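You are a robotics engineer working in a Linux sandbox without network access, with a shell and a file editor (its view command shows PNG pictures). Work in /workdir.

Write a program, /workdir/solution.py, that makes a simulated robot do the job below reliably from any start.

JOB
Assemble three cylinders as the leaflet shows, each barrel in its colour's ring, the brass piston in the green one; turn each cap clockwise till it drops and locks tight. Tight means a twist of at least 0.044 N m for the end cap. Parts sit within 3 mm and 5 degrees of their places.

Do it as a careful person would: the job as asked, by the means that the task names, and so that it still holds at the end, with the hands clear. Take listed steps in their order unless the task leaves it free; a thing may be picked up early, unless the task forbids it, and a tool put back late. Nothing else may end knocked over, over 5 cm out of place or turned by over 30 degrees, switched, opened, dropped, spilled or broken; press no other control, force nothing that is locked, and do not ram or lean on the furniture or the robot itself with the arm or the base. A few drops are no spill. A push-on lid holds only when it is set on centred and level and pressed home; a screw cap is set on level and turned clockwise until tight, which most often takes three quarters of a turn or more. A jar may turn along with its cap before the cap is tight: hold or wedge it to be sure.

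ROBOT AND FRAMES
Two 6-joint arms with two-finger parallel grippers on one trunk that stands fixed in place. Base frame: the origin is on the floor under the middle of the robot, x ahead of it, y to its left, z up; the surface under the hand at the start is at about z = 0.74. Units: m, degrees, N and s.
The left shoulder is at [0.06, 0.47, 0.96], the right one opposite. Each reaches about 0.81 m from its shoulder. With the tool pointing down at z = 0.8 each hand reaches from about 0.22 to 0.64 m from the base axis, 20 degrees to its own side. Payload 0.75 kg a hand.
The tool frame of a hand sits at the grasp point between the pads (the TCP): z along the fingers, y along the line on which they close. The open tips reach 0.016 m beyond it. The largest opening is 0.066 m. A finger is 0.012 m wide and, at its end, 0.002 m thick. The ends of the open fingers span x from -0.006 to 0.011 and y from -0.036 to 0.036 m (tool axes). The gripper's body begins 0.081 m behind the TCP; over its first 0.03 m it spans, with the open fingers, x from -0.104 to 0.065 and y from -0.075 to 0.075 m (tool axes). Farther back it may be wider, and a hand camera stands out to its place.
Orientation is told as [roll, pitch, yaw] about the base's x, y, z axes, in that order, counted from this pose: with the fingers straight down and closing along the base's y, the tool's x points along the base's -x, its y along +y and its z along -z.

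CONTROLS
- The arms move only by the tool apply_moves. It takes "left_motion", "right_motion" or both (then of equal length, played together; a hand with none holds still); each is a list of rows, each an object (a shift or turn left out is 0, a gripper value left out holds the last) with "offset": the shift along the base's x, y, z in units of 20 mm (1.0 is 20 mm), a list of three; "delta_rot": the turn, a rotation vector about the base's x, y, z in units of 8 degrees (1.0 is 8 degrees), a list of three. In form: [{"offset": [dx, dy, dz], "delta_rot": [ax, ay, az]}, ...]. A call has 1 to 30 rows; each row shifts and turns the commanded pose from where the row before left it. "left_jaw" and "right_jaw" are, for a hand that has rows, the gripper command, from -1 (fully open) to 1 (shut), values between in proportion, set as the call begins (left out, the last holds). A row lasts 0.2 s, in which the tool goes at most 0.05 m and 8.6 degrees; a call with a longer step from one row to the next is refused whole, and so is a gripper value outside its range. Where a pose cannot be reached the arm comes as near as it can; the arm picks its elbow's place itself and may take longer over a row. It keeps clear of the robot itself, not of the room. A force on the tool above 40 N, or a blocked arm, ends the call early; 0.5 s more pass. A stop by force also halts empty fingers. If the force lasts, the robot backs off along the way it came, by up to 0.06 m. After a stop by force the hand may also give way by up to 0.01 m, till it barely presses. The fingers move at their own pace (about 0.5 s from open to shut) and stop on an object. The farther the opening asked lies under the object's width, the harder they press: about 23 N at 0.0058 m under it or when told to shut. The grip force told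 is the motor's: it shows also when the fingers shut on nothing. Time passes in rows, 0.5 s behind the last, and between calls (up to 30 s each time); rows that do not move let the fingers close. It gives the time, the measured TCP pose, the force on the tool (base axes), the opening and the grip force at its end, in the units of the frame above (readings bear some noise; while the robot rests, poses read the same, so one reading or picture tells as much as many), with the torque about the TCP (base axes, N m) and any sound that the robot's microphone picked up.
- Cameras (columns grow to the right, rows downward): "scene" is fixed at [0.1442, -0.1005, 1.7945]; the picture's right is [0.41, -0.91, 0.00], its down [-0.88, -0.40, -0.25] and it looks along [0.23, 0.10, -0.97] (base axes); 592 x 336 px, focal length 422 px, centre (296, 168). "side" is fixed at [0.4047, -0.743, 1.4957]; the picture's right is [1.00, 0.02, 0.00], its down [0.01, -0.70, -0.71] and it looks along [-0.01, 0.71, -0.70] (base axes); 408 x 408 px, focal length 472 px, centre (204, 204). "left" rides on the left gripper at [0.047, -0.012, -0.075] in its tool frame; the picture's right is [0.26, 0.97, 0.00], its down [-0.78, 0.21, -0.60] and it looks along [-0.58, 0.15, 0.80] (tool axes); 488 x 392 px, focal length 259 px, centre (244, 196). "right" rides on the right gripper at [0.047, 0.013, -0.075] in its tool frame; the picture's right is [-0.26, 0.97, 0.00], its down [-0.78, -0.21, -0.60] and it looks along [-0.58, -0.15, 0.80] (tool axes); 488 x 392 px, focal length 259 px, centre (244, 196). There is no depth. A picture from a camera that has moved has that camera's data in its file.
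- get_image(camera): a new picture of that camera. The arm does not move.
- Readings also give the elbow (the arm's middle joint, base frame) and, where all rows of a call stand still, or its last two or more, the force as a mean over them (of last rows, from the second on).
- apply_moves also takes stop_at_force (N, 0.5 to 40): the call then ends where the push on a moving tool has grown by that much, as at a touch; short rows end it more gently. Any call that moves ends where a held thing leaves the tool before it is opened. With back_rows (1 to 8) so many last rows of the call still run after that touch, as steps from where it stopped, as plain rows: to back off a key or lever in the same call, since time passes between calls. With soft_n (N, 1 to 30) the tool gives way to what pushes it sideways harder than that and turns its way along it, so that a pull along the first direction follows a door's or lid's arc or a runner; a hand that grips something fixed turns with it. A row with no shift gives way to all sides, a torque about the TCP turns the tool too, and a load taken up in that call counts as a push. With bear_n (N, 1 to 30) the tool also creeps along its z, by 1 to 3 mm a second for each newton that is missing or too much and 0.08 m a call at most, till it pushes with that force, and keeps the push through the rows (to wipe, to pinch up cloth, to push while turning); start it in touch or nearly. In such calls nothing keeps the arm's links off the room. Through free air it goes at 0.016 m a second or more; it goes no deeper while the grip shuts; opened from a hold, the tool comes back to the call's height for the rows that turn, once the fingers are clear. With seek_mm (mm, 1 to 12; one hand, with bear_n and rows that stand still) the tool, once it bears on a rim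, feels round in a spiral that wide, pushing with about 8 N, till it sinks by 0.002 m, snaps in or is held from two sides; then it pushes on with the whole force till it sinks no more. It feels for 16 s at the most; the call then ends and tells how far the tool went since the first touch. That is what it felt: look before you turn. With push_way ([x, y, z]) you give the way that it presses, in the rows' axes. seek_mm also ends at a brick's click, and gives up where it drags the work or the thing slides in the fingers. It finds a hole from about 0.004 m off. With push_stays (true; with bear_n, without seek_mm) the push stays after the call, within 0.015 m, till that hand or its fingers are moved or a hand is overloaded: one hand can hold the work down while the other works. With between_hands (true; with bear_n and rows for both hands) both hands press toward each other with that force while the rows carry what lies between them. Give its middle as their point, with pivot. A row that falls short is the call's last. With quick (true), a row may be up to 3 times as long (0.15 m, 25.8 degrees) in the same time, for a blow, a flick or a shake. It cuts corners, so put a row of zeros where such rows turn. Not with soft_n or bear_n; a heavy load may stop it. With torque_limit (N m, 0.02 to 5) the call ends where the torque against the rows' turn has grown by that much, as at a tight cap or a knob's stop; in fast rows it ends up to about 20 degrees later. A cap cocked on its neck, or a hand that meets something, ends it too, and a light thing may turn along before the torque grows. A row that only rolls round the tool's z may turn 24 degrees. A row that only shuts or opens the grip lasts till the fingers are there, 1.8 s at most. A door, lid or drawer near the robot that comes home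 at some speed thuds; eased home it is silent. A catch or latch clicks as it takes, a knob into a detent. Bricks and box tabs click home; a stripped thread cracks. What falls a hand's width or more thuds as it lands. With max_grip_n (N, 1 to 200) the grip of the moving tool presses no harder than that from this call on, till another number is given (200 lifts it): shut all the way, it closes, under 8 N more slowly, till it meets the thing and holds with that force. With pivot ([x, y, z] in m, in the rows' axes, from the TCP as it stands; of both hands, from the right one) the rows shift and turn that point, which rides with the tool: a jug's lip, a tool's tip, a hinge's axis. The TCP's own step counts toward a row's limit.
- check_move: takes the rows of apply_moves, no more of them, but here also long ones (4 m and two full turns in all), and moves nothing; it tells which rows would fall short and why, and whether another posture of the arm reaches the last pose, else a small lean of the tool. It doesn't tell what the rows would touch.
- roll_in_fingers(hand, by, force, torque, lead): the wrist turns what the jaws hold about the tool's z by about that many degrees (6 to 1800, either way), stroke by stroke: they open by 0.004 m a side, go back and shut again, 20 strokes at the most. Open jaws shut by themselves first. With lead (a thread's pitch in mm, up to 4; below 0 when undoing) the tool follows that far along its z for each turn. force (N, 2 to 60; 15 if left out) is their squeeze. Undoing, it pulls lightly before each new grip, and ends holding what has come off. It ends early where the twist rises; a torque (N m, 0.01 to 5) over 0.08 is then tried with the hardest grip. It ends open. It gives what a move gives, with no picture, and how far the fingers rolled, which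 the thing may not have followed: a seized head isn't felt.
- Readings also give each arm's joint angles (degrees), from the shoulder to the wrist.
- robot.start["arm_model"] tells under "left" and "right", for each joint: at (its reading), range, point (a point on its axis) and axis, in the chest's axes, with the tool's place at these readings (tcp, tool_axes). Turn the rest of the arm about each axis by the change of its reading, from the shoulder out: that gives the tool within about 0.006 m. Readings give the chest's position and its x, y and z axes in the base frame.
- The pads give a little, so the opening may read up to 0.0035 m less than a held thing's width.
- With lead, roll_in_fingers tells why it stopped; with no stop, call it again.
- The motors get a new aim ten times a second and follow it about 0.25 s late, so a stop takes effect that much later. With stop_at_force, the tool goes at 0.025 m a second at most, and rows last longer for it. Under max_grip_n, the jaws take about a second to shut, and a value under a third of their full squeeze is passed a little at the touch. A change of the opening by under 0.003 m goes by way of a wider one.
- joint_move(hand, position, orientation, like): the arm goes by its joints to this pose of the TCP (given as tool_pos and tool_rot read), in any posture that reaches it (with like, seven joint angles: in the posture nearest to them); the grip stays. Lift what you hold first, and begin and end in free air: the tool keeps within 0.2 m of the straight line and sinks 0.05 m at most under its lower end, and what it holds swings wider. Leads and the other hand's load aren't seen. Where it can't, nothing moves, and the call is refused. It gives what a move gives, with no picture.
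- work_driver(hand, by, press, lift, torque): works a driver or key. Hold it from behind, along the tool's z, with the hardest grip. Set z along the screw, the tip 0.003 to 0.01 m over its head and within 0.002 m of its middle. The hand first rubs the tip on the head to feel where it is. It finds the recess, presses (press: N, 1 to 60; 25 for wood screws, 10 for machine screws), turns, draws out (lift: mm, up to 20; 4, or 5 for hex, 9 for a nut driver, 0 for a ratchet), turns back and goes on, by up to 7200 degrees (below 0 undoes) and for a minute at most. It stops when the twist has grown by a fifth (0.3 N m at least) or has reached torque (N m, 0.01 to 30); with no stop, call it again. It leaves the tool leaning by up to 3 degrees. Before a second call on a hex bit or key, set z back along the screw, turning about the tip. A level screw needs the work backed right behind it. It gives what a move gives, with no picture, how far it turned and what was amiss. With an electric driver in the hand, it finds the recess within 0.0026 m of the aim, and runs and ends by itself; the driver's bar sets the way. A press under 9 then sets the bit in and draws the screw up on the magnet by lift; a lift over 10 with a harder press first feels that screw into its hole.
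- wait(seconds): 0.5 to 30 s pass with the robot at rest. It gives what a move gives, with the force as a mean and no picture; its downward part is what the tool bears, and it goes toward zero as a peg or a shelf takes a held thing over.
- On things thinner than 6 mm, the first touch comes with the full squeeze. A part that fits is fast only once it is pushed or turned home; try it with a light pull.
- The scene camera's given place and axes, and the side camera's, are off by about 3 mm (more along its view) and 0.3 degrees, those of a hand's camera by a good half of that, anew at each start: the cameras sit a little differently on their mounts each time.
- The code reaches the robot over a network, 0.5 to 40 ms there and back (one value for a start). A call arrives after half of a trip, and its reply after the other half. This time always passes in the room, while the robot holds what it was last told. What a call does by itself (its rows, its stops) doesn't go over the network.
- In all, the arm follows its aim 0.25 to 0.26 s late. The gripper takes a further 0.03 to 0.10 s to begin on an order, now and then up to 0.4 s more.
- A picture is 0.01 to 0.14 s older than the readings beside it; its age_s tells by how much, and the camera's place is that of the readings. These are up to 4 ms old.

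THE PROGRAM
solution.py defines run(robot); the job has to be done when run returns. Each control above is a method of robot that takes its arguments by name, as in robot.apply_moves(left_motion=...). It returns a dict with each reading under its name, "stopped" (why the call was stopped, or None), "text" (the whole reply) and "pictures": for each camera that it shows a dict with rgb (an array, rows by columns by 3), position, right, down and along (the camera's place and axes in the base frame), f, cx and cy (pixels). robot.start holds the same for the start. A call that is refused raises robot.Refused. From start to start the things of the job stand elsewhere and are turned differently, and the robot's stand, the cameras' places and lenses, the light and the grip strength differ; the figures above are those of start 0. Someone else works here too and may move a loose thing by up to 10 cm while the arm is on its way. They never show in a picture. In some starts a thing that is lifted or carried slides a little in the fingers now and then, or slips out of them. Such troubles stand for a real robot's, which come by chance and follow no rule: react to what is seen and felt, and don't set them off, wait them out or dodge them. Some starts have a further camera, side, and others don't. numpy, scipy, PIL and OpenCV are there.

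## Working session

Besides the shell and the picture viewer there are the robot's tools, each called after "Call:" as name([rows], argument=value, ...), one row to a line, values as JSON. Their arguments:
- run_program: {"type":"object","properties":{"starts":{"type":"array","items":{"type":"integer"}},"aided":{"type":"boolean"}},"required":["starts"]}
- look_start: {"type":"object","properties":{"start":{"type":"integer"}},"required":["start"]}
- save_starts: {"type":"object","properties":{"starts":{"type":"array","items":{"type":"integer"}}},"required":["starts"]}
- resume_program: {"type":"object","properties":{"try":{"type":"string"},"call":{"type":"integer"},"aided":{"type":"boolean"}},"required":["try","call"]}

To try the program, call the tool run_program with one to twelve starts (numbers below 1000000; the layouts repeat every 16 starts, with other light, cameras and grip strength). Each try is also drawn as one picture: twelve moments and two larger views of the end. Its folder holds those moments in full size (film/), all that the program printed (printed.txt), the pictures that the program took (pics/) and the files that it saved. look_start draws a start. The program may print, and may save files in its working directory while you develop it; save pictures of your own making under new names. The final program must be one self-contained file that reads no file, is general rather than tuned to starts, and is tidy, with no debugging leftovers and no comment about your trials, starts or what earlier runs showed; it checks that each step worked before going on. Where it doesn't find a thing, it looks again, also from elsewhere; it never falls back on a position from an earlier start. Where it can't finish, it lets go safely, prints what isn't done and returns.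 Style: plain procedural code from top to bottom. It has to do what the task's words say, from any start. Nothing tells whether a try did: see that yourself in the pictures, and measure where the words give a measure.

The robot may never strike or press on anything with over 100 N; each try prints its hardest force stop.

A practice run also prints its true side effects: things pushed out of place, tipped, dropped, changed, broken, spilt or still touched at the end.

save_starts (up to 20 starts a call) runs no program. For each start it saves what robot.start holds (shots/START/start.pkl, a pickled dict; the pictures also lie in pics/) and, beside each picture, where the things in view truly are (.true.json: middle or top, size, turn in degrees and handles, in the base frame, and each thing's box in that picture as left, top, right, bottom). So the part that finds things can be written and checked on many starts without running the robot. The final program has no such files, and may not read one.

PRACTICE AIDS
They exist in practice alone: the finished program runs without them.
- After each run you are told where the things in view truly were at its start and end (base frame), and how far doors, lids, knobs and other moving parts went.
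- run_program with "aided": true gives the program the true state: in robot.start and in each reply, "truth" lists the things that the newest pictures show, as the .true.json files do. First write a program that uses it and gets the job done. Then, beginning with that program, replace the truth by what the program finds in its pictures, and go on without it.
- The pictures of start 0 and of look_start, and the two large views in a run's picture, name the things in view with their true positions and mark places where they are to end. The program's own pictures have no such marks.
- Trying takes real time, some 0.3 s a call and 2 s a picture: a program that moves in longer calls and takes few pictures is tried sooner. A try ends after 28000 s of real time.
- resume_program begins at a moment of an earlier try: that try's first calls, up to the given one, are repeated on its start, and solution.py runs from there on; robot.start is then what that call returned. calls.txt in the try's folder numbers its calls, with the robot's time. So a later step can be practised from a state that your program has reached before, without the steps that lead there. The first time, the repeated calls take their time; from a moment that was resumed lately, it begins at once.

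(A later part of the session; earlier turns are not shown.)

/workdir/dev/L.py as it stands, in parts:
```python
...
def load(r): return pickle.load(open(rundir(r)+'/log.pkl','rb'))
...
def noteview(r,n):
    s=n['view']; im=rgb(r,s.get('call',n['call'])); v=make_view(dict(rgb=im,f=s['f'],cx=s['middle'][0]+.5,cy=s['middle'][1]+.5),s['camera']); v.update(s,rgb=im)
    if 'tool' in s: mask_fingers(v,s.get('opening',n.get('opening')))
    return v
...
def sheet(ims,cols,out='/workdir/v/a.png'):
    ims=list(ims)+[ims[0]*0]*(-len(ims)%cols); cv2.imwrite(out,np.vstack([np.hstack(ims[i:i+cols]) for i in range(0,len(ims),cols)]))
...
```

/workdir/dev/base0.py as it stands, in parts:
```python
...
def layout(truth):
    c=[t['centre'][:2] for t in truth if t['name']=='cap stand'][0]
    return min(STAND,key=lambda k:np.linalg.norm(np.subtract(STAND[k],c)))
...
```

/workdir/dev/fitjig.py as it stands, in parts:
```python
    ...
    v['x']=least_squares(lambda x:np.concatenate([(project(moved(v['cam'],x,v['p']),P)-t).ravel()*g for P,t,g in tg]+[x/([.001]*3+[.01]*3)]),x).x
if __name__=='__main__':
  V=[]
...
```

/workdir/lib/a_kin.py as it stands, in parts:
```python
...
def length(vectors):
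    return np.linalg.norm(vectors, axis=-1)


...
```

```bash
cd /workdir; cat exp/e2.py; cat dev/L.py dev/show.py dev/ed.py dev/t13.py; ls runs; du -sh runs; df -h . | tail -1
```

```text
def grip_axes(yaw, tilt, flipped):
    return rot_z(yaw) @ rot_y(np.pi - tilt) @ rot_z(np.pi * flipped)
def azim(arm,p): d=np.asarray(p)[:2]-SHOULDER[arm['hand']][:2]; return np.arctan2(d[1],d[0])
def at(arm,p,off,tilt,fl):
    R=grip_axes(azim(arm,p)+off*DEG,tilt*DEG,fl); return frame(np.asarray(p)-R@PINCH,R)
def swing(arm,goal):
    a,b=arm['aim'],joints_for(arm,goal); za,zb=true_pose(arm,a)[2,3],goal[2,3]
    n=len(rows_between(arm['hand'],a,b)); path=[]
    for t in np.arange(1,n+1)/n:
        P=true_pose(arm,a+(b-a)*t); P[2,3]=za+(zb-za)*t; path.append(joints_for(arm,P))
    ok=drive(arm,path); note_lag(arm); return ok
def sight(arm,jig,first=False):
    v=hand_view(arm); g=find_jig(v) if first else jig
    if g is None: dbg('no jig'); return
    g=sweep(v,SHAPES['jig'],g,8*MM)
    seen,share,info=fit_shape(v,SHAPES['jig'],g,(20,20,20,5,5,5),reaches=(8,6,4,3,2,2))
    dbg(arm['hand'],'sight',share,step_between(jig,seen)/np.repeat([MM,DEG],3))
    if share>.5: learn_errors(arm,v,jig,seen,info)
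def setup(robot,hands=HANDS):
    arms={h:new_arm(robot,h) for h in HANDS}
    for h,a in arms.items():
        q=a['q']; t=a['reply']['time_s']; hold_here(a); dbg('hold',(a['q']-q)/DEG,a['reply']['time_s']-t,a['reply']['text'][:200].split('time_s')[0]); note_lag(a)
        swing(a,frame((0.3,SHOULDER[h][1],1.02),grip_axes(0,0,0)))
    r=robot.get_image(camera='scene'); pic=r['pictures']['scene']; truth=list(r['truth'])
    for t in robot.get_image(camera='side')['truth']:
        if not any(t['centre']==u['centre'] for u in truth): truth.append(t)
    jig=find_jig(make_view(pic,camera_pose(pic))); dbg('jig',jig[:3,3]*1000,jig[1,0]/DEG)
    for h in hands:
        a=arms[h]; s=1 if h=='right' else -1
        for i,(d,off,tilt,fl) in enumerate([((-.1,-.06,.16),-25,5,0),((-.04,-.08,.09),10,15,0),((-.05,-.06,.07),-50,25,0),((0,-.04,.13),-40,35,1),((0,-.06,.07),-25,25,1)]):
            g=at(a,jig[:3,3]+np.array(d)*(1,s,1),off*s,tilt,fl)
            if not in_range(joints_for(a,g)): dbg('skip',i); continue
            swing(a,g)
            if i==0:
                m=a['mount']; dbg('cam',calibrate_camera(a),step_between(m,a['mount'])*1000)
            sight(a,jig,i<2)
        dbg('errors',a['errors'][:12]/DEG,a['errors'][12:]*1000)
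        glide(a,raised(true_pose(a),.08),pace=.03)
        if h!=hands[-1]: swing(a,at(a,(0.35,SHOULDER[h][1]*.8,.95),-25*s,20,1))
    return arms,jig,truth
TIPS=np.array([(10,0,16.4),(-1.2,0,16.6)])*MM
GRIP={'barrel':(14,40,25),'piston':(13.5,7.5,22),'spring':(8.5,15,16),'cap':(5.2,40,8)}
def tru(p,key):
    c=[t for t in _TRUTH['last'] if key in t['name'] and 'stand' not in t['name']]
    if not c: return None
    t=min(c,key=lambda t:length(np.array(t['centre'])-p)); return f"{key} {t['centre']} yaw {t['yaw']} tilt {t['tilt']}"
def state(a,tag):
    r=a['reply'];h=a['hand']; dbg(tag,'pinch',carry(true_pose(a),PINCH)*1000,'F',r[h+'_force'],'T',r[h+'_torque'],'w',a['opening']*1000,r[h+'_grip_force'],r['text'].split('chest axes')[1].split('\n',1)[1:])
def over(a,g,z=.86):
    P=true_pose(a); glide(a,raised(P,max(0,z-P[2,3])),pace=.02); swing(a,raised(g,z-g[2,3])); glide(a,g); note_lag(a)
def held(a,kind,v):
    p,s=locate(dict(v,camera=a['mount']),kind,a['held'],2*MM,(3,1,3,1,5,1))
    dbg(' held',s,step_between(a['held'],p)/np.repeat([MM,DEG],3),'lean',lean(v['tool']@p)/DEG,tru(v['tool'][:3,3],kind.split()[-1])); a['held']=p
    note('held',view=slim(v),fits=[(kind,v['tool']@p)])
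def pick(a,kind,c,off,tilt,fl,force=200,dz=0):
    tip,w,H=GRIP[kind.split()[-1]]; P=frame(c); R=at(a,c,off,tilt,fl)[:3,:3]
    goal=lambda:frame(P[:3,3]+(0,0,(tip+dz)*MM+((PINCH-TIPS)@R[2]).max())-R@PINCH,R)
    set_jaws(a,min(w+16,54)*MM)
    over(a,raised(goal(),.04))
    for up in(.04,(H-tip+6)*MM):
        if up<.04: glide(a,raised(goal(),up))
        v=hand_view(a); p,s=locate(v,kind,P,12*MM if up==.04 else 3*MM,(5,5,1,.4,.4,.01)); dbg('pick',kind,s,step_between(P,p)[:3]*1000); P=frame(p[:3,3]); note('pick',view=slim(v),fits=[(kind,p)])
    n=len(_LOG); settle(a,raised(goal(),up),upward=3*MM); glide(a,goal(),pace=3*MM); ok=settle(a,goal(),upward=(.6 if kind=='cap' else 1.3)*MM,tries=10)
    dbg(' at grip',ok,len(_LOG)-n,step_between(goal(),true_pose(a))/np.repeat([MM,DEG],3))
    set_jaws(a,0,force,rows=8); state(a,' closed')
    a['held']=invert(true_pose(a))@P; a['held'][1,3]=0
    glide(a,raised(goal(),.035)); note_lag(a); held(a,kind,hand_view(a))
def put(a,kind,jig,ring,mouth,depth,off,tilt,fl,others,release=True,cant=0,aside=0):
    seat=carry(jig,(0,ring*RING_PITCH,mouth*MM)); R=at(a,seat,off,tilt,fl)[:3,:3]
    def goal():
        ax=R@a['held'][:3,2]; Q=Rotation.from_rotvec(np.cross(ax,(0,0,1))).as_matrix()@R
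        return frame(seat-Q@a['held'][:3,3],Q)
    over(a,raised(goal(),.025))
    for up in(.025,.009):
        if up<.02: glide(a,raised(goal(),up),pace=5*MM)
        v=hand_view(a); held(a,kind,v); B=[(SHAPES[k],p) for k,p in others]+[(SHAPES[kind],v['tool']@a['held'])]
        J,s,info=fit_shape(v,SHAPES['jig'],sweep(v,SHAPES['jig'],jig,3*MM,B),(2,2,1,.3,.3,.3),B)
        new=carry(J,(0,ring*RING_PITCH,mouth*MM)); dbg(' jig',s,(new-seat)*1000); seat=new; fits=[('jig',J)]
        if others:
            k=others[0][0]; b,s,_=fit_shape(v,SHAPES[k],J@frame((0,ring*RING_PITCH,0)),(.5,.5,.1,.05,.05,.01),B[-1:]); new=carry(b,(0,0,mouth*MM)); dbg(' barrel',s,(new-seat)*1000); seat=new; fits.append((k,b))
        note('put',view=slim(v),fits=fits)
    pt=a['held'][:3,3]; where=lambda:(carry(true_pose(a),pt)-seat)*1000
    A=rot_z(azim(a,seat)); where=lambda:(carry(true_pose(a),pt)-seat)@A*1000
    def g(x,y,z,c): return frame(seat+A@(x,y,z)*MM,A@rot_y(-c*DEG)@A.T)@frame(-seat)@goal()
    o=1.3*(cant>0)
    n=len(_LOG); glide(a,g(o,aside,5,cant)); settle(a,g(o,aside,4.5,cant),across=.7*MM,upward=2*MM,point=pt); dbg(' above',len(_LOG)-n,where())
    glide(a,g(o,aside,-1,cant),pace=1.5*MM); dbg(' down',where(),a['reply'][a['hand']+'_force'])
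    for x,z in((0,-2),(-1,-3),(-2,-3)):
        glide(a,g(x,aside,z,cant),push=1); dbg(' slide',x,where(),a['reply'][a['hand']+'_force'])
    glide(a,g(0,0,-4,0),pace=1*MM,push=1); dbg(' level',where())
    glide(a,g(0,0,-depth,0),pace=2*MM,push=1); dbg(' deep',where())
    state(a,' in'); v=hand_view(a); held(a,kind,v)
    if release:
        set_jaws(a,(GRIP[kind.split()[-1]][1]+5)*MM); glide(a,raised(goal(),.03)); note_lag(a); v=hand_view(a); dbg(' result',tru(seat,kind.split()[-1])); note('result',view=slim(v),fits=[],at=seat)
    return seat
import glob,pickle,sys,os
exec(''.join(open(f).read() for f in sorted(glob.glob('/workdir/lib/*.py'))))
np.set_printoptions(precision=2,suppress=True,linewidth=220)
U=np.repeat([MM,DEG],3)
def dbg(*a): print(*[f"{x:.2f}" if isinstance(x,(float,np.floating)) else x for x in a])
def note(*a,**k): pass
def slim(v): return None
def rundir(r): return r if os.path.isdir(r) else glob.glob(f'/workdir/runs/{r}')[0]
def load(r): return pickle.load(open(rundir(r)+'/log.pkl','rb'))
_PF={}
def picfile(r,call):
    if r not in _PF:
        F=sorted((f for f in glob.glob(rundir(r)+'/pics/*.png') if '/000_' not in f),key=lambda f:int(os.path.basename(f).split('_')[0]))
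        _PF[r]=dict(zip([i+1 for i,l in enumerate(load(r)['log']) if l[0]=='get_image'][::-1],F[::-1]))
    return _PF[r][call]
def rgb(r,call): return cv2.imread(picfile(r,call))[:,:,::-1].copy()
def mask_fingers(view,opening):
    for side, corners in itertools.product((-1, 1), (FINGER_CORNERS, KNUCKLE_CORNERS)):
        pixels = project(view, carry(view['tool'], on_finger(corners, side, opening) * MM))
        hull = cv2.convexHull(np.round(pixels).astype(np.int32))
        cv2.fillConvexPoly(view["clear"], hull, 0); cv2.polylines(view["clear"], [hull], True, 0, 7)
def noteview(r,n):
    s=n['view']; im=rgb(r,s.get('call',n['call'])); v=make_view(dict(rgb=im,f=s['f'],cx=s['middle'][0]+.5,cy=s['middle'][1]+.5),s['camera']); v.update(s,rgb=im)
    if 'tool' in s: mask_fingers(v,s.get('opening',n.get('opening')))
    return v
def trace(D,h):
    out=[];P=None
    for i,(n,k,r) in enumerate(D['log']):
        if isinstance(r,str): continue
        if n=='joint_move' and k['hand']==h: P=frame(k['position'],Rotation.from_euler('xyz',k['orientation'],degrees=True).as_matrix()@rot_y(np.pi)); path=[inverse(h,P)]
        elif n=='apply_moves' and h+'_motion' in k and P is not None:
            path=[]
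            for w in k[h+'_motion']:
                P=nudged(P,np.r_[np.array(w.get('offset',[0,0,0]))*.02,np.array(w.get('delta_rot',[0,0,0]))*8*DEG]); path.append(inverse(h,P))
        else: continue
        a={'hand':h}; take_readings(a,r); out.append(dict(i=i+1,path=np.array(path),c=path[-1],q=a['q'],r=r,k=k,tau=jacobian(a['q']).T@np.r_[r[h+'_force'],r[h+'_torque']]))
    return out
def crop(v,centre,half,size=300,pts=(),text='',gamma=1):
    u=project(v,np.asarray(centre)); s=size/2/half
    M=np.array([[s,0,size/2-s*u[0]],[0,s,size/2-s*u[1]]])
    im=cv2.warpAffine((255*(v.get('rgb',v['image'])[:,:,::-1]/255.)**gamma).astype(np.uint8),M,(size,size),flags=cv2.INTER_CUBIC)
    for P,col in zip(pts,[(255,0,255),(255,255,0),(0,255,255),(0,0,255)]):
        for p in P@M[:,:2].T+M[:,2]: cv2.circle(im,(int(p[0]*16),int(p[1]*16)),12,col,-1,cv2.LINE_AA,4)
    cv2.putText(im,text,(3,13),0,.42,(0,255,255),1); return im
def sheet(ims,cols,out='/workdir/v/a.png'):
    ims=list(ims)+[ims[0]*0]*(-len(ims)%cols); cv2.imwrite(out,np.vstack([np.hstack(ims[i:i+cols]) for i in range(0,len(ims),cols)]))
def truth_parts(D,call):
    """kind -> list of true things, as last seen up to this call"""
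    out=[]
    for t in D['log'][call-1][2].get('truth',[]):
        k={'wide-bore barrel':'yellow barrel','narrow-bore barrel':'green barrel','large piston':'red piston','small piston':'brass piston','coil spring':'spring','end cap':'cap'}.get(t['name'])
        if k: out.append((k,np.array(t['centre'])-(0,0,SIZES[k][1]/2),t))
    return out
def all_truth(D,name):
    return [t for l in D['log'] if not isinstance(l[2],str) for t in l[2].get('truth',[]) if t['name']==name]
from L import *
# show.py run [from to] [half] [tags]
r=sys.argv[1]; lo,hi=(int(sys.argv[2]),int(sys.argv[3])) if len(sys.argv)>3 else (0,1e9); half=int(sys.argv[4]) if len(sys.argv)>4 else 80; tags=sys.argv[5:]
by={}
for n in load(r)['notes']:
    if 'view' in n and lo<=n['view']['call']<=hi and (not tags or n['tag'] in tags): by.setdefault(n['view']['call'],[]).append(n)
ims=[]
for c,ns in by.items():
    v=noteview(r,ns[0]); F=[f for n in ns for f in n.get('fits',[])]
    at=ns[0].get('at'); at=carry(F[0][1],(0,0,.01)) if at is None else at
    pts=[project(v,carry(p,COIL[::2])) if k=='spring' else visible_edges(v,SHAPES[k],p,[(SHAPES[j],q) for j,q in F if j!=k])[1][::2] for k,p in F]
    ims.append(crop(v,at,half,int(os.environ.get('S',250)),pts if not os.environ.get('RAW') else [],f"{c} {ns[0]['tag']}",gamma=.75))
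print(len(ims)); sheet(ims[:36],min(6,len(ims)))
def sub(f,a,b,n=1):
    f=f if '/' in f else __import__('glob').glob(f'/workdir/lib/{f}*.py')[0]
    s=open(f).read(); assert s.count(a)>=1,('missing',a[:70]); assert n!=1 or s.count(a)==1,('many',a[:70]); open(f,'w').write(s.replace(a,b))
def func(f,name,new):
    import re
    f=__import__('glob').glob(f'/workdir/lib/{f}*.py')[0]; s=open(f).read()
    m=re.search(r'^def %s\(.*?(?=\n\n\n|\Z)'%name,s,re.S|re.M); assert m,name
    e=m.end(); t=new.strip('\n')
    s=s[:m.start()]+t+(s[e:] or '\n') if t else s[:m.start()-3]+(s[e:] or '\n')
    open(f,'w').write(s)
from L import *
import time
R={}; ims=[]; miss=[]; t0=time.time(); nv=0
for r in sorted(glob.glob('../runs/020*')+glob.glob('../runs/019*')):
    D=load(r); V=[noteview(r,n) for n in D['notes'] if n['tag'] in('scene','high','low')]
    J=find_jig(V[0]); J=J if J is not None else find_jig(V[1]); t=all_truth(D,'leaflet')[0]
    W=dict(jig=J,leaflet=frame((*t['centre'][:2],TABLE),rot_z((t['yaw']+90)*DEG)),fitted=[],loose=[])
    T={tuple(np.round(p,3)):(k,p) for v in V for k,p,_ in truth_parts(D,v['call'])}; best={c:0 for c in T}
    for v in V[1:]:
        nv+=1
        for kind in list(SHAPES)[1:]:
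            for p in spot_parts(W,v,kind):
                c=[c for c,(k,q) in T.items() if k==kind.replace('white','yellow') and length(q[:2]-p['pose'][:2,3])<.022]
                R.setdefault((kind,bool(c),p['range']>.28),[]).append((p['score'],p['resp']))
                if c: best[c[0]]=max(best[c[0]],p['score'])
                elif p['score']>.55: ims.append((p['score'],crop(v,p['pose'][:3,3],30,130,text=f"{kind[:5]} {p['score']:.2f} {p['resp']:.2f}")))
    miss+=[(r[-2:],T[c][0],np.array(c),round(b,2)) for c,b in best.items() if b<.65]
for k in sorted(R): a=np.array(R[k]); print(k[0],int(k[1]),'far' if k[2] else 'near',len(a),np.percentile(a[:,0],[0,10,50,90,100]),np.percentile(a[:,1],[0,10,50,90,100]))
print(*miss,sep='\n'); print((time.time()-t0)/nv,len(ims))
ims.sort(key=lambda x:-x[0]); sheet([i for _,i in ims[:40]],10)
002_start0
003_start0
004_start0
004_start3
004_start5
004_start9
005_start0
006_start0
007_start0
007_start5
008_start0
009_start0
010_start0
011_start0
012_start0
013_start0
014_start0
015_start0
016_start0
017_start0
018_start0
019_start5
020_start16
020_start17
020_start18
020_start19
020_start20
020_start22
020_start23
020_start24
020_start25
020_start26
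020_start27
020_start28
677M	runs
/dev/vda        252G  2.1G   80G   3% /
```

View /workdir/start0/pics/000_scene.png

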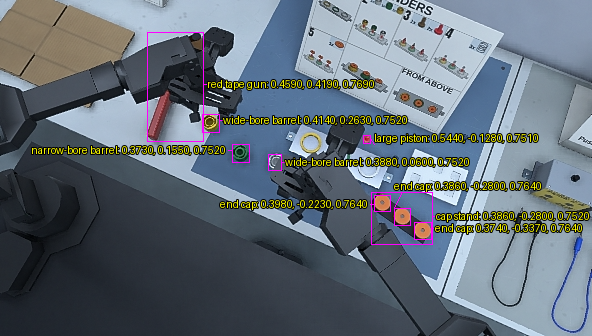

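```bash
cd /workdir; ls runs/018_start0 runs/017_start0| head -40; cat exp/e1run.py | head -5; cat runs/018_start0/dbg.txt | tail -60 | cut -c1-260; ls shots | head -30
```

```text
runs/017_start0:
calls.txt
dbg.txt
film
film.png
log.pkl
pics
printed.txt
solution.py

runs/018_start0:
calls.txt
dbg.txt
film
film.png
log.pkl
pics
printed.txt
solution.py
def grip_axes(yaw, tilt, flipped):
    return rot_z(yaw) @ rot_y(np.pi - tilt) @ rot_z(np.pi * flipped)
def azim(arm,p): d=np.asarray(p)[:2]-SHOULDER[arm['hand']][:2]; return np.arctan2(d[1],d[0])
def at(arm,p,off,tilt,fl):
    R=grip_axes(azim(arm,p)+off*DEG,tilt*DEG,fl); return frame(np.asarray(p)-R@PINCH,R)
[163] slide [-1.95 -0.71 -1.28] [6.5, 5.0, 1.2]
[163] s pinch [ 463.27 -161.25  789.13] F [6.5, 5.0, 1.2] T [0.04, -0.14, 0.05] w 38.80 22.90 []
[164]       cap [0.468, -0.162, 0.781] yaw -24.0 tilt 5 barrel [0.469, -0.161, 0.768] yaw 46.0 tilt 5 50.00
[165] slide [-2.14 -0.83 -0.9 ] [4.6, 2.7, -0.7]
[165] s pinch [ 463.23 -161.45  789.52] F [4.6, 2.7, -0.7] T [0.24, -0.38, 0.0] w 38.80 22.80 []
[166]       cap [0.468, -0.162, 0.782] yaw -24.0 tilt 5 barrel [0.469, -0.161, 0.769] yaw 46.0 tilt 5 50.00
[167] level [-0.9  -2.11 -1.17] [-0.9, 0.1, 0.3]
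[167] level pinch [ 465.75 -161.03  789.33] F [-0.9, 0.1, 0.3] T [0.18, -0.21, 0.0] w 38.70 23.10 []
[168]       cap [0.47, -0.162, 0.781] yaw -24.0 tilt 3 barrel [0.47, -0.161, 0.768] yaw 45.0 tilt 3 51.00
[169] turn 5 pinch [ 465.31 -159.94  787.27] F [6.8, 4.2, 4.8] T [0.0, -0.18, 0.05] w 38.70 22.90 []
[170]       cap [0.47, -0.161, 0.779] yaw -34.0 tilt 1 barrel [0.47, -0.161, 0.767] yaw 44.0 tilt 1 42.00
[171] turn 5 pinch [ 465.27 -160.02  787.3 ] F [5.7, 5.0, 3.2] T [0.01, -0.1, 0.05] w 38.70 22.80 []
[172]       cap [0.47, -0.161, 0.779] yaw -44.0 tilt 1 barrel [0.47, -0.161, 0.767] yaw 44.0 tilt 1 32.00
[173] turn 5 pinch [ 465.24 -160.13  787.23] F [4.8, 2.6, 5.0] T [-0.02, -0.1, 0.04] w 38.70 23.00 []
[174]       cap [0.47, -0.161, 0.779] yaw -54.0 tilt 1 barrel [0.47, -0.161, 0.767] yaw 44.0 tilt 1 22.00
[175] turn 2 pinch [ 464.78 -160.25  787.35] F [7.1, 4.7, 1.0] T [0.02, -0.08, 0.11] w 38.70 22.90 []
[176]       cap [0.47, -0.161, 0.779] yaw -64.0 tilt 1 barrel [0.47, -0.161, 0.767] yaw 44.0 tilt 1 12.00
[185] touch pinch [ 466.07 -158.06  790.31] F [-1.2, -0.6, 2.6] T [0.01, 0.03, -0.04] w 25.70 0.10 []
[186]       cap [0.47, -0.16, 0.779] yaw -65.0 tilt 0 barrel [0.47, -0.16, 0.766] yaw 43.0 tilt 0 12.00
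[202] turn 10 pinch [ 465.23 -158.75  789.87] F [-4.2, -2.6, 13.4] T [-0.02, 0.0, 0.12] w 25.80 0.30 []
[203]       cap [0.47, -0.159, 0.779] yaw 139.0 tilt 0 barrel [0.47, -0.159, 0.766] yaw -105.0 tilt 0 4.00
[203]    Fz 12.84 T*1000 116.25 [0.06 0.08 0.11 0.11 0.11 0.11 0.14 0.13 0.12 0.13 0.14 0.12 0.14 0.12 0.12 0.12] E 0.57 [0.65 0.73 0.85 0.64 0.58 0.7  0.61 0.47 0.45 0.3  0.57 0.34 0.57 0.57 0.29 0.8 ]
[207] back pinch [ 466.81 -159.1   790.06] F [-1.1, -1.2, 17.4] T [-0.06, -0.04, -0.09] w 25.80 0.20 []
[208]       cap [0.471, -0.16, 0.779] yaw 177.0 tilt 0 barrel [0.471, -0.16, 0.766] yaw -103.0 tilt 0 40.00
[212] back pinch [ 467.05 -158.69  790.34] F [2.0, 1.6, 15.8] T [-0.13, 0.07, -0.11] w 25.80 0.00 []
[213]       cap [0.471, -0.16, 0.779] yaw -143.0 tilt 0 barrel [0.471, -0.16, 0.766] yaw -100.0 tilt 0 77.00
[221] turn 10 pinch [ 466.87 -157.81  790.57] F [1.4, 2.1, 15.5] T [0.03, 0.02, -0.06] w 25.80 0.40 []
[222]       cap [0.471, -0.16, 0.779] yaw -63.0 tilt 0 barrel [0.471, -0.16, 0.766] yaw -92.0 tilt 0 29.00
[222]    Fz 15.87 T*1000 -79.38 [-0.08 -0.08 -0.07 -0.09 -0.09 -0.1  -0.1  -0.11 -0.07 -0.12 -0.08 -0.04 -0.08 -0.04 -0.06 -0.06] E -0.44 [-0.73 -0.3  -0.26 -0.3  -0.32 -0.35 -0.5  -0.32 -0.62 -0.64 -0.55 -0.55 -0.52 -0.47 -0.06 -0.61]
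[223] STOPPED stopped in row 4 (right hand): the torque grew by the amount asked; the commanded pose is now the measured one
[224] lim 0.02 False
[226] lim 0.04 True
[228] lim 0.06 True
[230] lim 0.10 True
[248] turn 28 pinch [ 465.89 -159.21  789.67] F [-2.2, -2.8, 30.1] T [-0.1, 0.08, 0.28] w 25.80 0.40 []
[249]       cap [0.47, -0.16, 0.779] yaw 139.0 tilt 0 barrel [0.47, -0.16, 0.766] yaw 152.0 tilt 0 107.00
[249]    Fz 28.96 T*1000 130.62 [0.1  0.03 0.03 0.03 0.09 0.09 0.13 0.2  0.16 0.19 0.17 0.22 0.13 0.08 0.16 0.28] E 0.74 [0.55 0.33 0.45 0.63 0.55 0.57 0.59 0.99 0.84 1.08 0.87 0.83 0.95 0.51 0.92 1.11]
[253] back pinch [ 467.21 -159.34  789.96] F [-0.6, -2.5, 37.8] T [-0.22, -0.02, -0.07] w 25.80 0.90 []
[254]       cap [0.471, -0.16, 0.779] yaw 177.0 tilt 0 barrel [0.471, -0.16, 0.766] yaw 155.0 tilt 0 22.00
[258] back pinch [ 467.5  -158.71  789.85] F [1.5, 0.9, 36.0] T [-0.22, 0.11, -0.16] w 25.80 0.30 []
[259]       cap [0.471, -0.16, 0.779] yaw -143.0 tilt 0 barrel [0.471, -0.16, 0.766] yaw 160.0 tilt 0 57.00
[267] turn 28 pinch [ 467.31 -157.64  790.03] F [1.3, 1.5, 35.6] T [-0.03, -0.02, -0.19] w 25.80 0.10 []
[268]       cap [0.471, -0.16, 0.779] yaw -63.0 tilt 0 barrel [0.471, -0.16, 0.766] yaw 171.0 tilt 0 6.00
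[268]    Fz 35.52 T*1000 -145.00 [-0.11 -0.15 -0.11 -0.07 -0.1  -0.22 -0.14 -0.16 -0.14 -0.14 -0.14 -0.17 -0.08 -0.24 -0.16 -0.19] E -0.51 [-0.48 -0.49 -0.13 -0.38 -0.59 -0.56 -0.42 -0.83 -0.55 -0.24 -0.43 -0.49 -0.42 -0.71 -0.86 -0.65]
[269] STOPPED stopped in row 3 (right hand): the torque grew by the amount asked; the commanded pose is now the measured one
[270] lim 0.02 False
[272] lim 0.04 True
[274] lim 0.06 True
[276] STOPPED stopped in row 5 (right hand): the torque grew by the amount asked; the commanded pose is now the measured one
[277] lim 0.10 False
[296] turn 0 pinch [ 464.81 -158.77  806.45] F [-2.2, -2.8, 0.1] T [-0.08, 0.0, 0.06] w 25.50 0.10 []
[297]       cap [0.47, -0.161, 0.779] yaw -62.0 tilt 0 barrel [0.47, -0.16, 0.766] yaw 155.0 tilt 0 23.00
[297]    Fz 0.20 T*1000 51.25 [0.04 0.07 0.09 0.03 0.05 0.03 0.07 0.01 0.07 0.04 0.05 0.07 0.03 0.06 0.05 0.06] E 0.35 [0.53 0.4  0.47 0.41 0.07 0.36 0.58 0.17 0.35 0.53 0.4  0.05 0.27 0.27 0.13 0.54]
[313] turn 0 pinch [ 464.03 -158.26  803.  ] F [2.3, 2.6, -1.6] T [0.02, -0.03, -0.04] w 25.50 0.10 []
[314]       cap [0.47, -0.161, 0.779] yaw -62.0 tilt 0 barrel [0.47, -0.16, 0.766] yaw 155.0 tilt 0 23.00
[314]    Fz -1.30 T*1000 -38.75 [ 0.01 -0.03 -0.07 -0.01 -0.03 -0.07 -0.07 -0.02 -0.06 -0.09 -0.01 -0.04 -0.03 -0.05 -0.01 -0.04] E -0.45 [-0.42 -0.2  -0.32 -0.37 -0.48 -0.49 -0.53 -0.3  -0.51 -0.55 -0.54 -0.46 -0.54 -0.45 -0.63 -0.43]
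[315] lim 0.02 True
[317] lim 0.04 True
[319] lim 0.06 True
[321] lim 0.10 True
0
1
10
11
12
13
14
15
2
3
4
5
6
7
8
9
```

```bash
cd /workdir; cat > dev/layouts.py <<'E'
from L import *
import json
L={}
def add(k,t):
    if t['name'] in ('wide-bore barrel','narrow-bore barrel','large piston','small piston','coil spring','end cap') or True:
        l=L.setdefault(k,[])
        if not any(u['name']==t['name'] and length(np.array(u['centre'])-t['centre'])<.012 for u in l): l.append(t)
for r in sorted(glob.glob('../runs/020*')+glob.glob('../runs/019*')):
    k=int(r.split('start')[1])%16
    for l in load(r)['log']:
        if not isinstance(l[2],str):
            for t in l[2].get('truth',[]): add(k,t)
for f in glob.glob('../shots/*/pics/*.true.json')+glob.glob('../shots/*/*.true.json'):
    k=int(f.split('/')[2])%16
    d=json.load(open(f)); d=d if isinstance(d,list) else d.get('things',d)
    for t in d: add(k,t)
pickle.dump(L,open('layouts.pkl','wb'))
if __name__=='__main__':
    for k in sorted(L):
        print(k,' | '.join(f"{t['name'].replace('-bore barrel','B').replace(' piston','P').replace('coil spring','S').replace('end cap','C')} {t['centre'][0]*100:.0f},{t['centre'][1]*100:.0f}" for t in sorted(L[k],key=lambda t:t['name']) if t['name'] not in('red tape gun','cap stand')))
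E
cd dev; python3 layouts.py
```

```text
0 black lead 38,-57 | black plug 50,-55 | brown carton back bottom flap 36,68 | brown carton right bottom flap 36,65 | brown carton right wall 44,65 | S 52,-22 | S 65,-36 | S 56,-19 | C 40,-22 | C 39,-28 | C 37,-34 | largeP 33,-9 | largeP 54,-13 | leaflet 74,-9 | narrowB 37,16 | small parts tray 52,-32 | smallP 39,-12 | wideB 41,26 | wideB 39,6
1 black lead 43,-57 | black plug 56,-55 | black plug 56,-60 | brown carton back bottom flap 41,68 | brown carton right bottom flap 41,65 | brown carton right wall 50,65 | S 58,3 | S 50,-22 | S 36,-28 | C 43,-23 | C 43,-29 | C 43,-35 | largeP 38,-15 | largeP 44,3 | leaflet 75,1 | narrowB 38,4 | small parts tray 57,-32 | smallP 73,-24 | wideB 45,-9 | wideB 42,21
2 black lead 38,-48 | black plug 50,-45 | black plug 50,-50 | blue lead 38,-62 | brown carton right wall 44,75 | S 59,-0 | S 64,-24 | S 32,-9 | C 43,-18 | C 42,-24 | C 42,-29 | largeP 60,-12 | largeP 59,9 | leaflet 77,9 | narrowB 38,-2 | narrowB 35,7 | small parts tray 52,-22 | smallP 56,-4 | wideB 38,16 | wideB 54,13
3 black lead 33,-57 | black plug 46,-55 | brown carton back bottom flap 31,68 | brown carton back wall 40,68 | brown carton right wall 40,65 | S 30,-3 | S 47,-13 | S 50,-23 | C 32,-22 | C 33,-28 | C 34,-34 | largeP 28,-16 | largeP 23,-20 | leaflet 71,-3 | narrowB 36,16 | small parts tray 47,-32 | smallP 65,-32 | wideB 27,23 | wideB 51,-3
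4 black lead 38,-48 | black plug 50,-45 | blue lead 38,-62 | blue plug 50,-60 | S 51,-14 | S 59,-17 | S 29,-12 | C 39,-17 | C 40,-22 | C 42,-28 | largeP 42,5 | largeP 42,-10 | leaflet 75,4 | narrowB 38,29 | small parts tray 53,-24 | smallP 34,-0 | wideB 53,-6 | wideB 39,21
5 black lead 33,-48 | black plug 46,-45 | black plug 46,-50 | blue plug 46,-60 | brown carton right wall 40,75 | S 26,4 | S 25,-26 | S 30,-28 | C 38,-17 | C 37,-23 | C 36,-29 | largeP 31,4 | largeP 47,20 | leaflet 70,0 | narrowB 27,-6 | small parts tray 47,-22 | smallP 35,-2 | wideB 34,22 | wideB 29,16
6 black lead 38,-57 | black plug 50,-55 | black plug 50,-60 | brown carton back bottom flap 36,68 | brown carton back wall 44,68 | S 41,4 | S 42,-18 | S 42,-21 | C 32,-17 | C 31,-23 | C 30,-29 | largeP 52,-11 | largeP 72,-35 | leaflet 77,-3 | narrowB 31,-7 | small parts tray 52,-32 | smallP 39,-30 | wideB 59,-6 | wideB 35,4
7 black lead 28,-62 | black plug 40,-60 | brown carton back top flap 43,64 | brown carton back wall 34,64 | S 26,-14 | S 47,-7 | S 56,-38 | C 27,-33 | C 27,-39 | C 26,-45 | largeP 19,-32 | largeP 26,-23 | leaflet 65,-10 | narrowB 30,-3 | small parts tray 42,-38 | smallP 42,-24 | wideB 44,7 | wideB 31,9
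8 black lead 38,-52 | black plug 50,-50 | black plug 50,-55 | brown carton back bottom flap 36,74 | S 37,-2 | S 50,-17 | S 44,-33 | C 31,-19 | C 33,-24 | C 35,-30 | largeP 57,-6 | largeP 54,-16 | leaflet 76,1 | narrowB 38,3 | small parts tray 52,-28 | smallP 59,-16 | wideB 43,19 | wideB 41,-9
9 black lead 38,-52 | black plug 50,-50 | black plug 50,-55 | brown carton back bottom flap 36,74 | S 39,-13 | S 54,-3 | S 59,-15 | C 36,-19 | C 34,-24 | C 32,-30 | largeP 29,-4 | largeP 45,-17 | leaflet 73,-13 | narrowB 36,-2 | small parts tray 52,-28 | smallP 57,-7 | wideB 60,34 | wideB 38,9
10 black lead 38,-52 | black plug 50,-50 | black plug 50,-55 | brown carton right bottom flap 36,70 | S 59,-24 | S 69,-24 | S 55,-8 | C 36,-20 | C 34,-25 | C 32,-31 | largeP 42,-14 | largeP 52,-16 | leaflet 73,4 | narrowB 37,16 | small parts tray 52,-28 | smallP 33,-11 | wideB 54,6 | wideB 32,-6
11 black lead 43,-42 | black plug 56,-45 | black plug 56,-40 | blue lead 43,-57 | S 48,-7 | S 58,10 | S 60,-4 | C 43,-10 | C 42,-16 | C 42,-22 | largeP 36,8 | largeP 41,-4 | leaflet 77,12 | narrowB 43,12 | small parts tray 57,-18 | smallP 68,-24 | wideB 60,3 | wideB 60,24
12 black lead 33,-52 | black plug 46,-50 | black plug 46,-55 | brown carton back wall 40,74 | S 33,-10 | S 32,-14 | S 24,-11 | C 33,-20 | C 34,-26 | C 35,-32 | largeP 25,-28 | largeP 50,-14 | leaflet 72,-2 | narrowB 28,10 | small parts tray 47,-28 | smallP 54,-8 | wideB 27,27 | wideB 51,-3
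13 S 33,-23 | S 70,-24 | S 61,-7 | C 40,-22 | C 40,-28 | C 40,-34 | largeP 42,-9 | largeP 55,-6 | narrowB 56,32 | small parts tray 52,-28 | smallP 57,-1 | wideB 36,5 | wideB 33,-11
14 S 30,-29 | S 28,-0 | S 58,-32 | C 36,-13 | C 33,-18 | C 30,-23 | largeP 28,5 | largeP 47,-7 | leaflet 67,-1 | narrowB 49,13 | small parts tray 47,-22 | smallP 60,-25 | wideB 48,20 | wideB 34,2
15 black plug 50,-55 | S 57,-15 | S 35,-4 | S 29,-14 | C 40,-28 | C 40,-34 | C 41,-40 | largeP 38,-10 | largeP 39,3 | narrowB 41,-17 | small parts tray 52,-32 | smallP 61,-40 | wideB 57,7 | wideB 42,13
```

```bash
cd /workdir; sed -n '/^def put/,/development only/p' runs/018_start0/solution.py | tail -n +26 | cut -c1-330; cd dev; cat > t14.py <<'E'
from L import *
ims=[]
for r in sorted(glob.glob('../runs/020*'))[:6]:
    D=load(r); V=[noteview(r,n) for n in D['notes'] if n['tag'] in('high',)]
    ims.append(V[3]['rgb'][:,:,::-1].copy())
sheet(ims,3)
E
rm -f ../v/a.png; python3 t14.py
```

```text
    state(a,' in'); v=hand_view(a); held(a,kind,v)
    if release:
        set_jaws(a,(GRIP[kind.split()[-1]][1]+5)*MM); glide(a,raised(goal(),.03)); note_lag(a); v=hand_view(a); dbg(' result',tru(seat,kind.split()[-1])); note('result',view=slim(v),fits=[],at=seat)
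    return seat
def yawof(p,key): return min([t for t in _TRUTH['last'] if key in t['name'] and 'stand' not in t['name']],key=lambda t:length(np.array(t['centre'])-p))['yaw']
def drive2(arm, path, rest=2, push=0.0, **options):
    rows = []
    for q in path:
        arm["side"] = np.clip(arm["side"] + (q - arm["aim"]) / (0.02 * DEG), -1, 1)
        if push: arm["side"][1]=np.sign(push)
        command = q + arm["lag"] + arm["side"] * PLAY - push * jacobian(q, PINCH)[2] / STIFFNESS
        rows += rows_between(arm["hand"], arm["command"], command)
        arm["aim"], arm["command"] = q, command
    return send(arm, rows + [{}] * rest, **options)
def creep(a,shift,push=0,n=2):
    w=np.array([1,1,1,.02,.02,.02]); S=jacobian(a['aim'],PINCH)*np.array([1,1,0,1,1,1])*w[:,None]
    d=np.linalg.lstsq(S,np.r_[shift,0,0,0],rcond=None)[0]
    drive2(a,[a['aim']+d*(i+1)/n for i in range(n)],push=push,rest=1)
def run(robot):
    arms,jig,truth=setup(robot,['right']); a=arms['right']
    pick(a,'white barrel',(.385,.062,.74),-25,25,1); s=put(a,'white barrel',jig,-1,7.8,7.8,-25,25,1,[])
    O=[('white barrel',jig@frame((0,-RING_PITCH,0)))]
    pick(a,'red piston',(.328,-.087,.74),-25,15,1); put(a,'red piston',jig,-1,23.4,10,-25,15,1,O,cant=10,aside=1)
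    pick(a,'spring',(.560,-.184,.74),-25,15,1,8); put(a,'spring',jig,-1,23.4,6,-25,15,1,O,cant=0)
    by=yawof(s,'barrel')
    pick(a,'cap',(.395,-.221,.76),0,8,0); cy=yawof(true_pose(a)[:3,3],'cap')
    off=(by+50-cy+(azim(a,(.395,-.221))-azim(a,s))/DEG+20)%120-20; dbg('off',off)
    seat,g,where,A=put(a,'cap',jig,-1,25,5,off,8,0,O,False,cant=6)
    def G(off,tip,tilt=0):
        R=at(a,seat,off,tilt,0)[:3,:3]; return frame(seat+(0,0,tip*MM+((PINCH-TIPS)@R[2]).max())-R@PINCH,R)
    def rep(tag):
        state(a,tag); v=hand_view(a); note('turn',view=slim(v),fits=[],at=seat)
        try: dbg('     ',tru(seat,'cap'),tru(seat,'barrel'),(yawof(seat,'cap')-yawof(seat,'barrel'))%120)
        except Exception: pass
    def spin(o0,o1,tip,push=0,step=8):
        drive(a,[joints_for(a,G(o,tip)) for o in np.linspace(o0,o1,int(abs(o1-o0)/step)+2)[1:]],push=push)
#PART2
    F=lambda:a['reply']['right_force']
    for i in range(3): creep(a,(0,0,-1.7*MM),.01); dbg('down',where(),F())
    for p in (1,2,3,4): creep(a,(0,0,0),p); dbg('push',p,where(),F())
    rep('contact')
    for i in range(9):
        creep(a,A@(-.7*MM,0,0),4); dbg('slide',where(),F()); rep('s')
        if where()[2]<-2: break
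    P=true_pose(a); c=carry(P,a['held'][:3,3]); a['aim']=a['q']
    drive2(a,[joints_for(a,frame(c,A@rot_y(t*DEG)@A.T)@frame(-c)@P) for t in (1,2,3,4,5,6)],push=5); dbg('level',where(),F()); rep('level')
    def turn(deg,push):
        P=true_pose(a,a['aim']); c=carry(P,a['held'][:3,3])
        drive2(a,[joints_for(a,frame(c)@frame(axes=rot_z(-t*DEG))@frame(-c)@P) for t in np.linspace(0,deg,4)[1:]],push=push)
    for push in (5,5,5,2):
        turn(10,push); rep('turn %d'%push)
#PART3
    turn(0,0); set_jaws(a,.052); note_lag(a); o=off-40; glide(a,G(o,22)); set_jaws(a,.026); spin(o,160,22); o=160; settle(a,G(o,12)); glide(a,G(o,4),pace=2*MM); rep('touch')
#PART4
    for push,tip in ((10,4),(28,4),(0,25)):
        if not push: glide(a,G(o,25))
        for sg in (-1,1):
            T=[];E=[];Fz=[]
            for i in range(16):
                drive2(a,[joints_for(a,G(o+sg*t,tip)) for t in (4,8,10)],push=push,rest=0); o+=sg*10
                T.append(a['reply']['right_torque'][2]); E.append((a['command']-a['q'])[5]/DEG); Fz.append(F()[2])
                if i in(3,7) and sg>0 and push: rep('back')
            rep('turn %d'%push); dbg('   Fz',np.mean(Fz),'T*1000',np.mean(T)*1000,np.array(T),'E',np.mean(E),np.array(E))
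        for lim in (.02,.04,.06,.1):
            ok=drive2(a,[joints_for(a,G(o-t,tip)) for t in range(2,21,2)],push=push,rest=0,torque_limit=lim); o-=20; dbg('lim',lim,ok)
            drive2(a,[joints_for(a,G(o,tip))]*3,push=push)
        drive2(a,[joints_for(a,G(o+t,tip)) for t in range(8,81,8)],push=push); o+=80
REPLAY=('017_start0',186)


# ================================================================ development only
```

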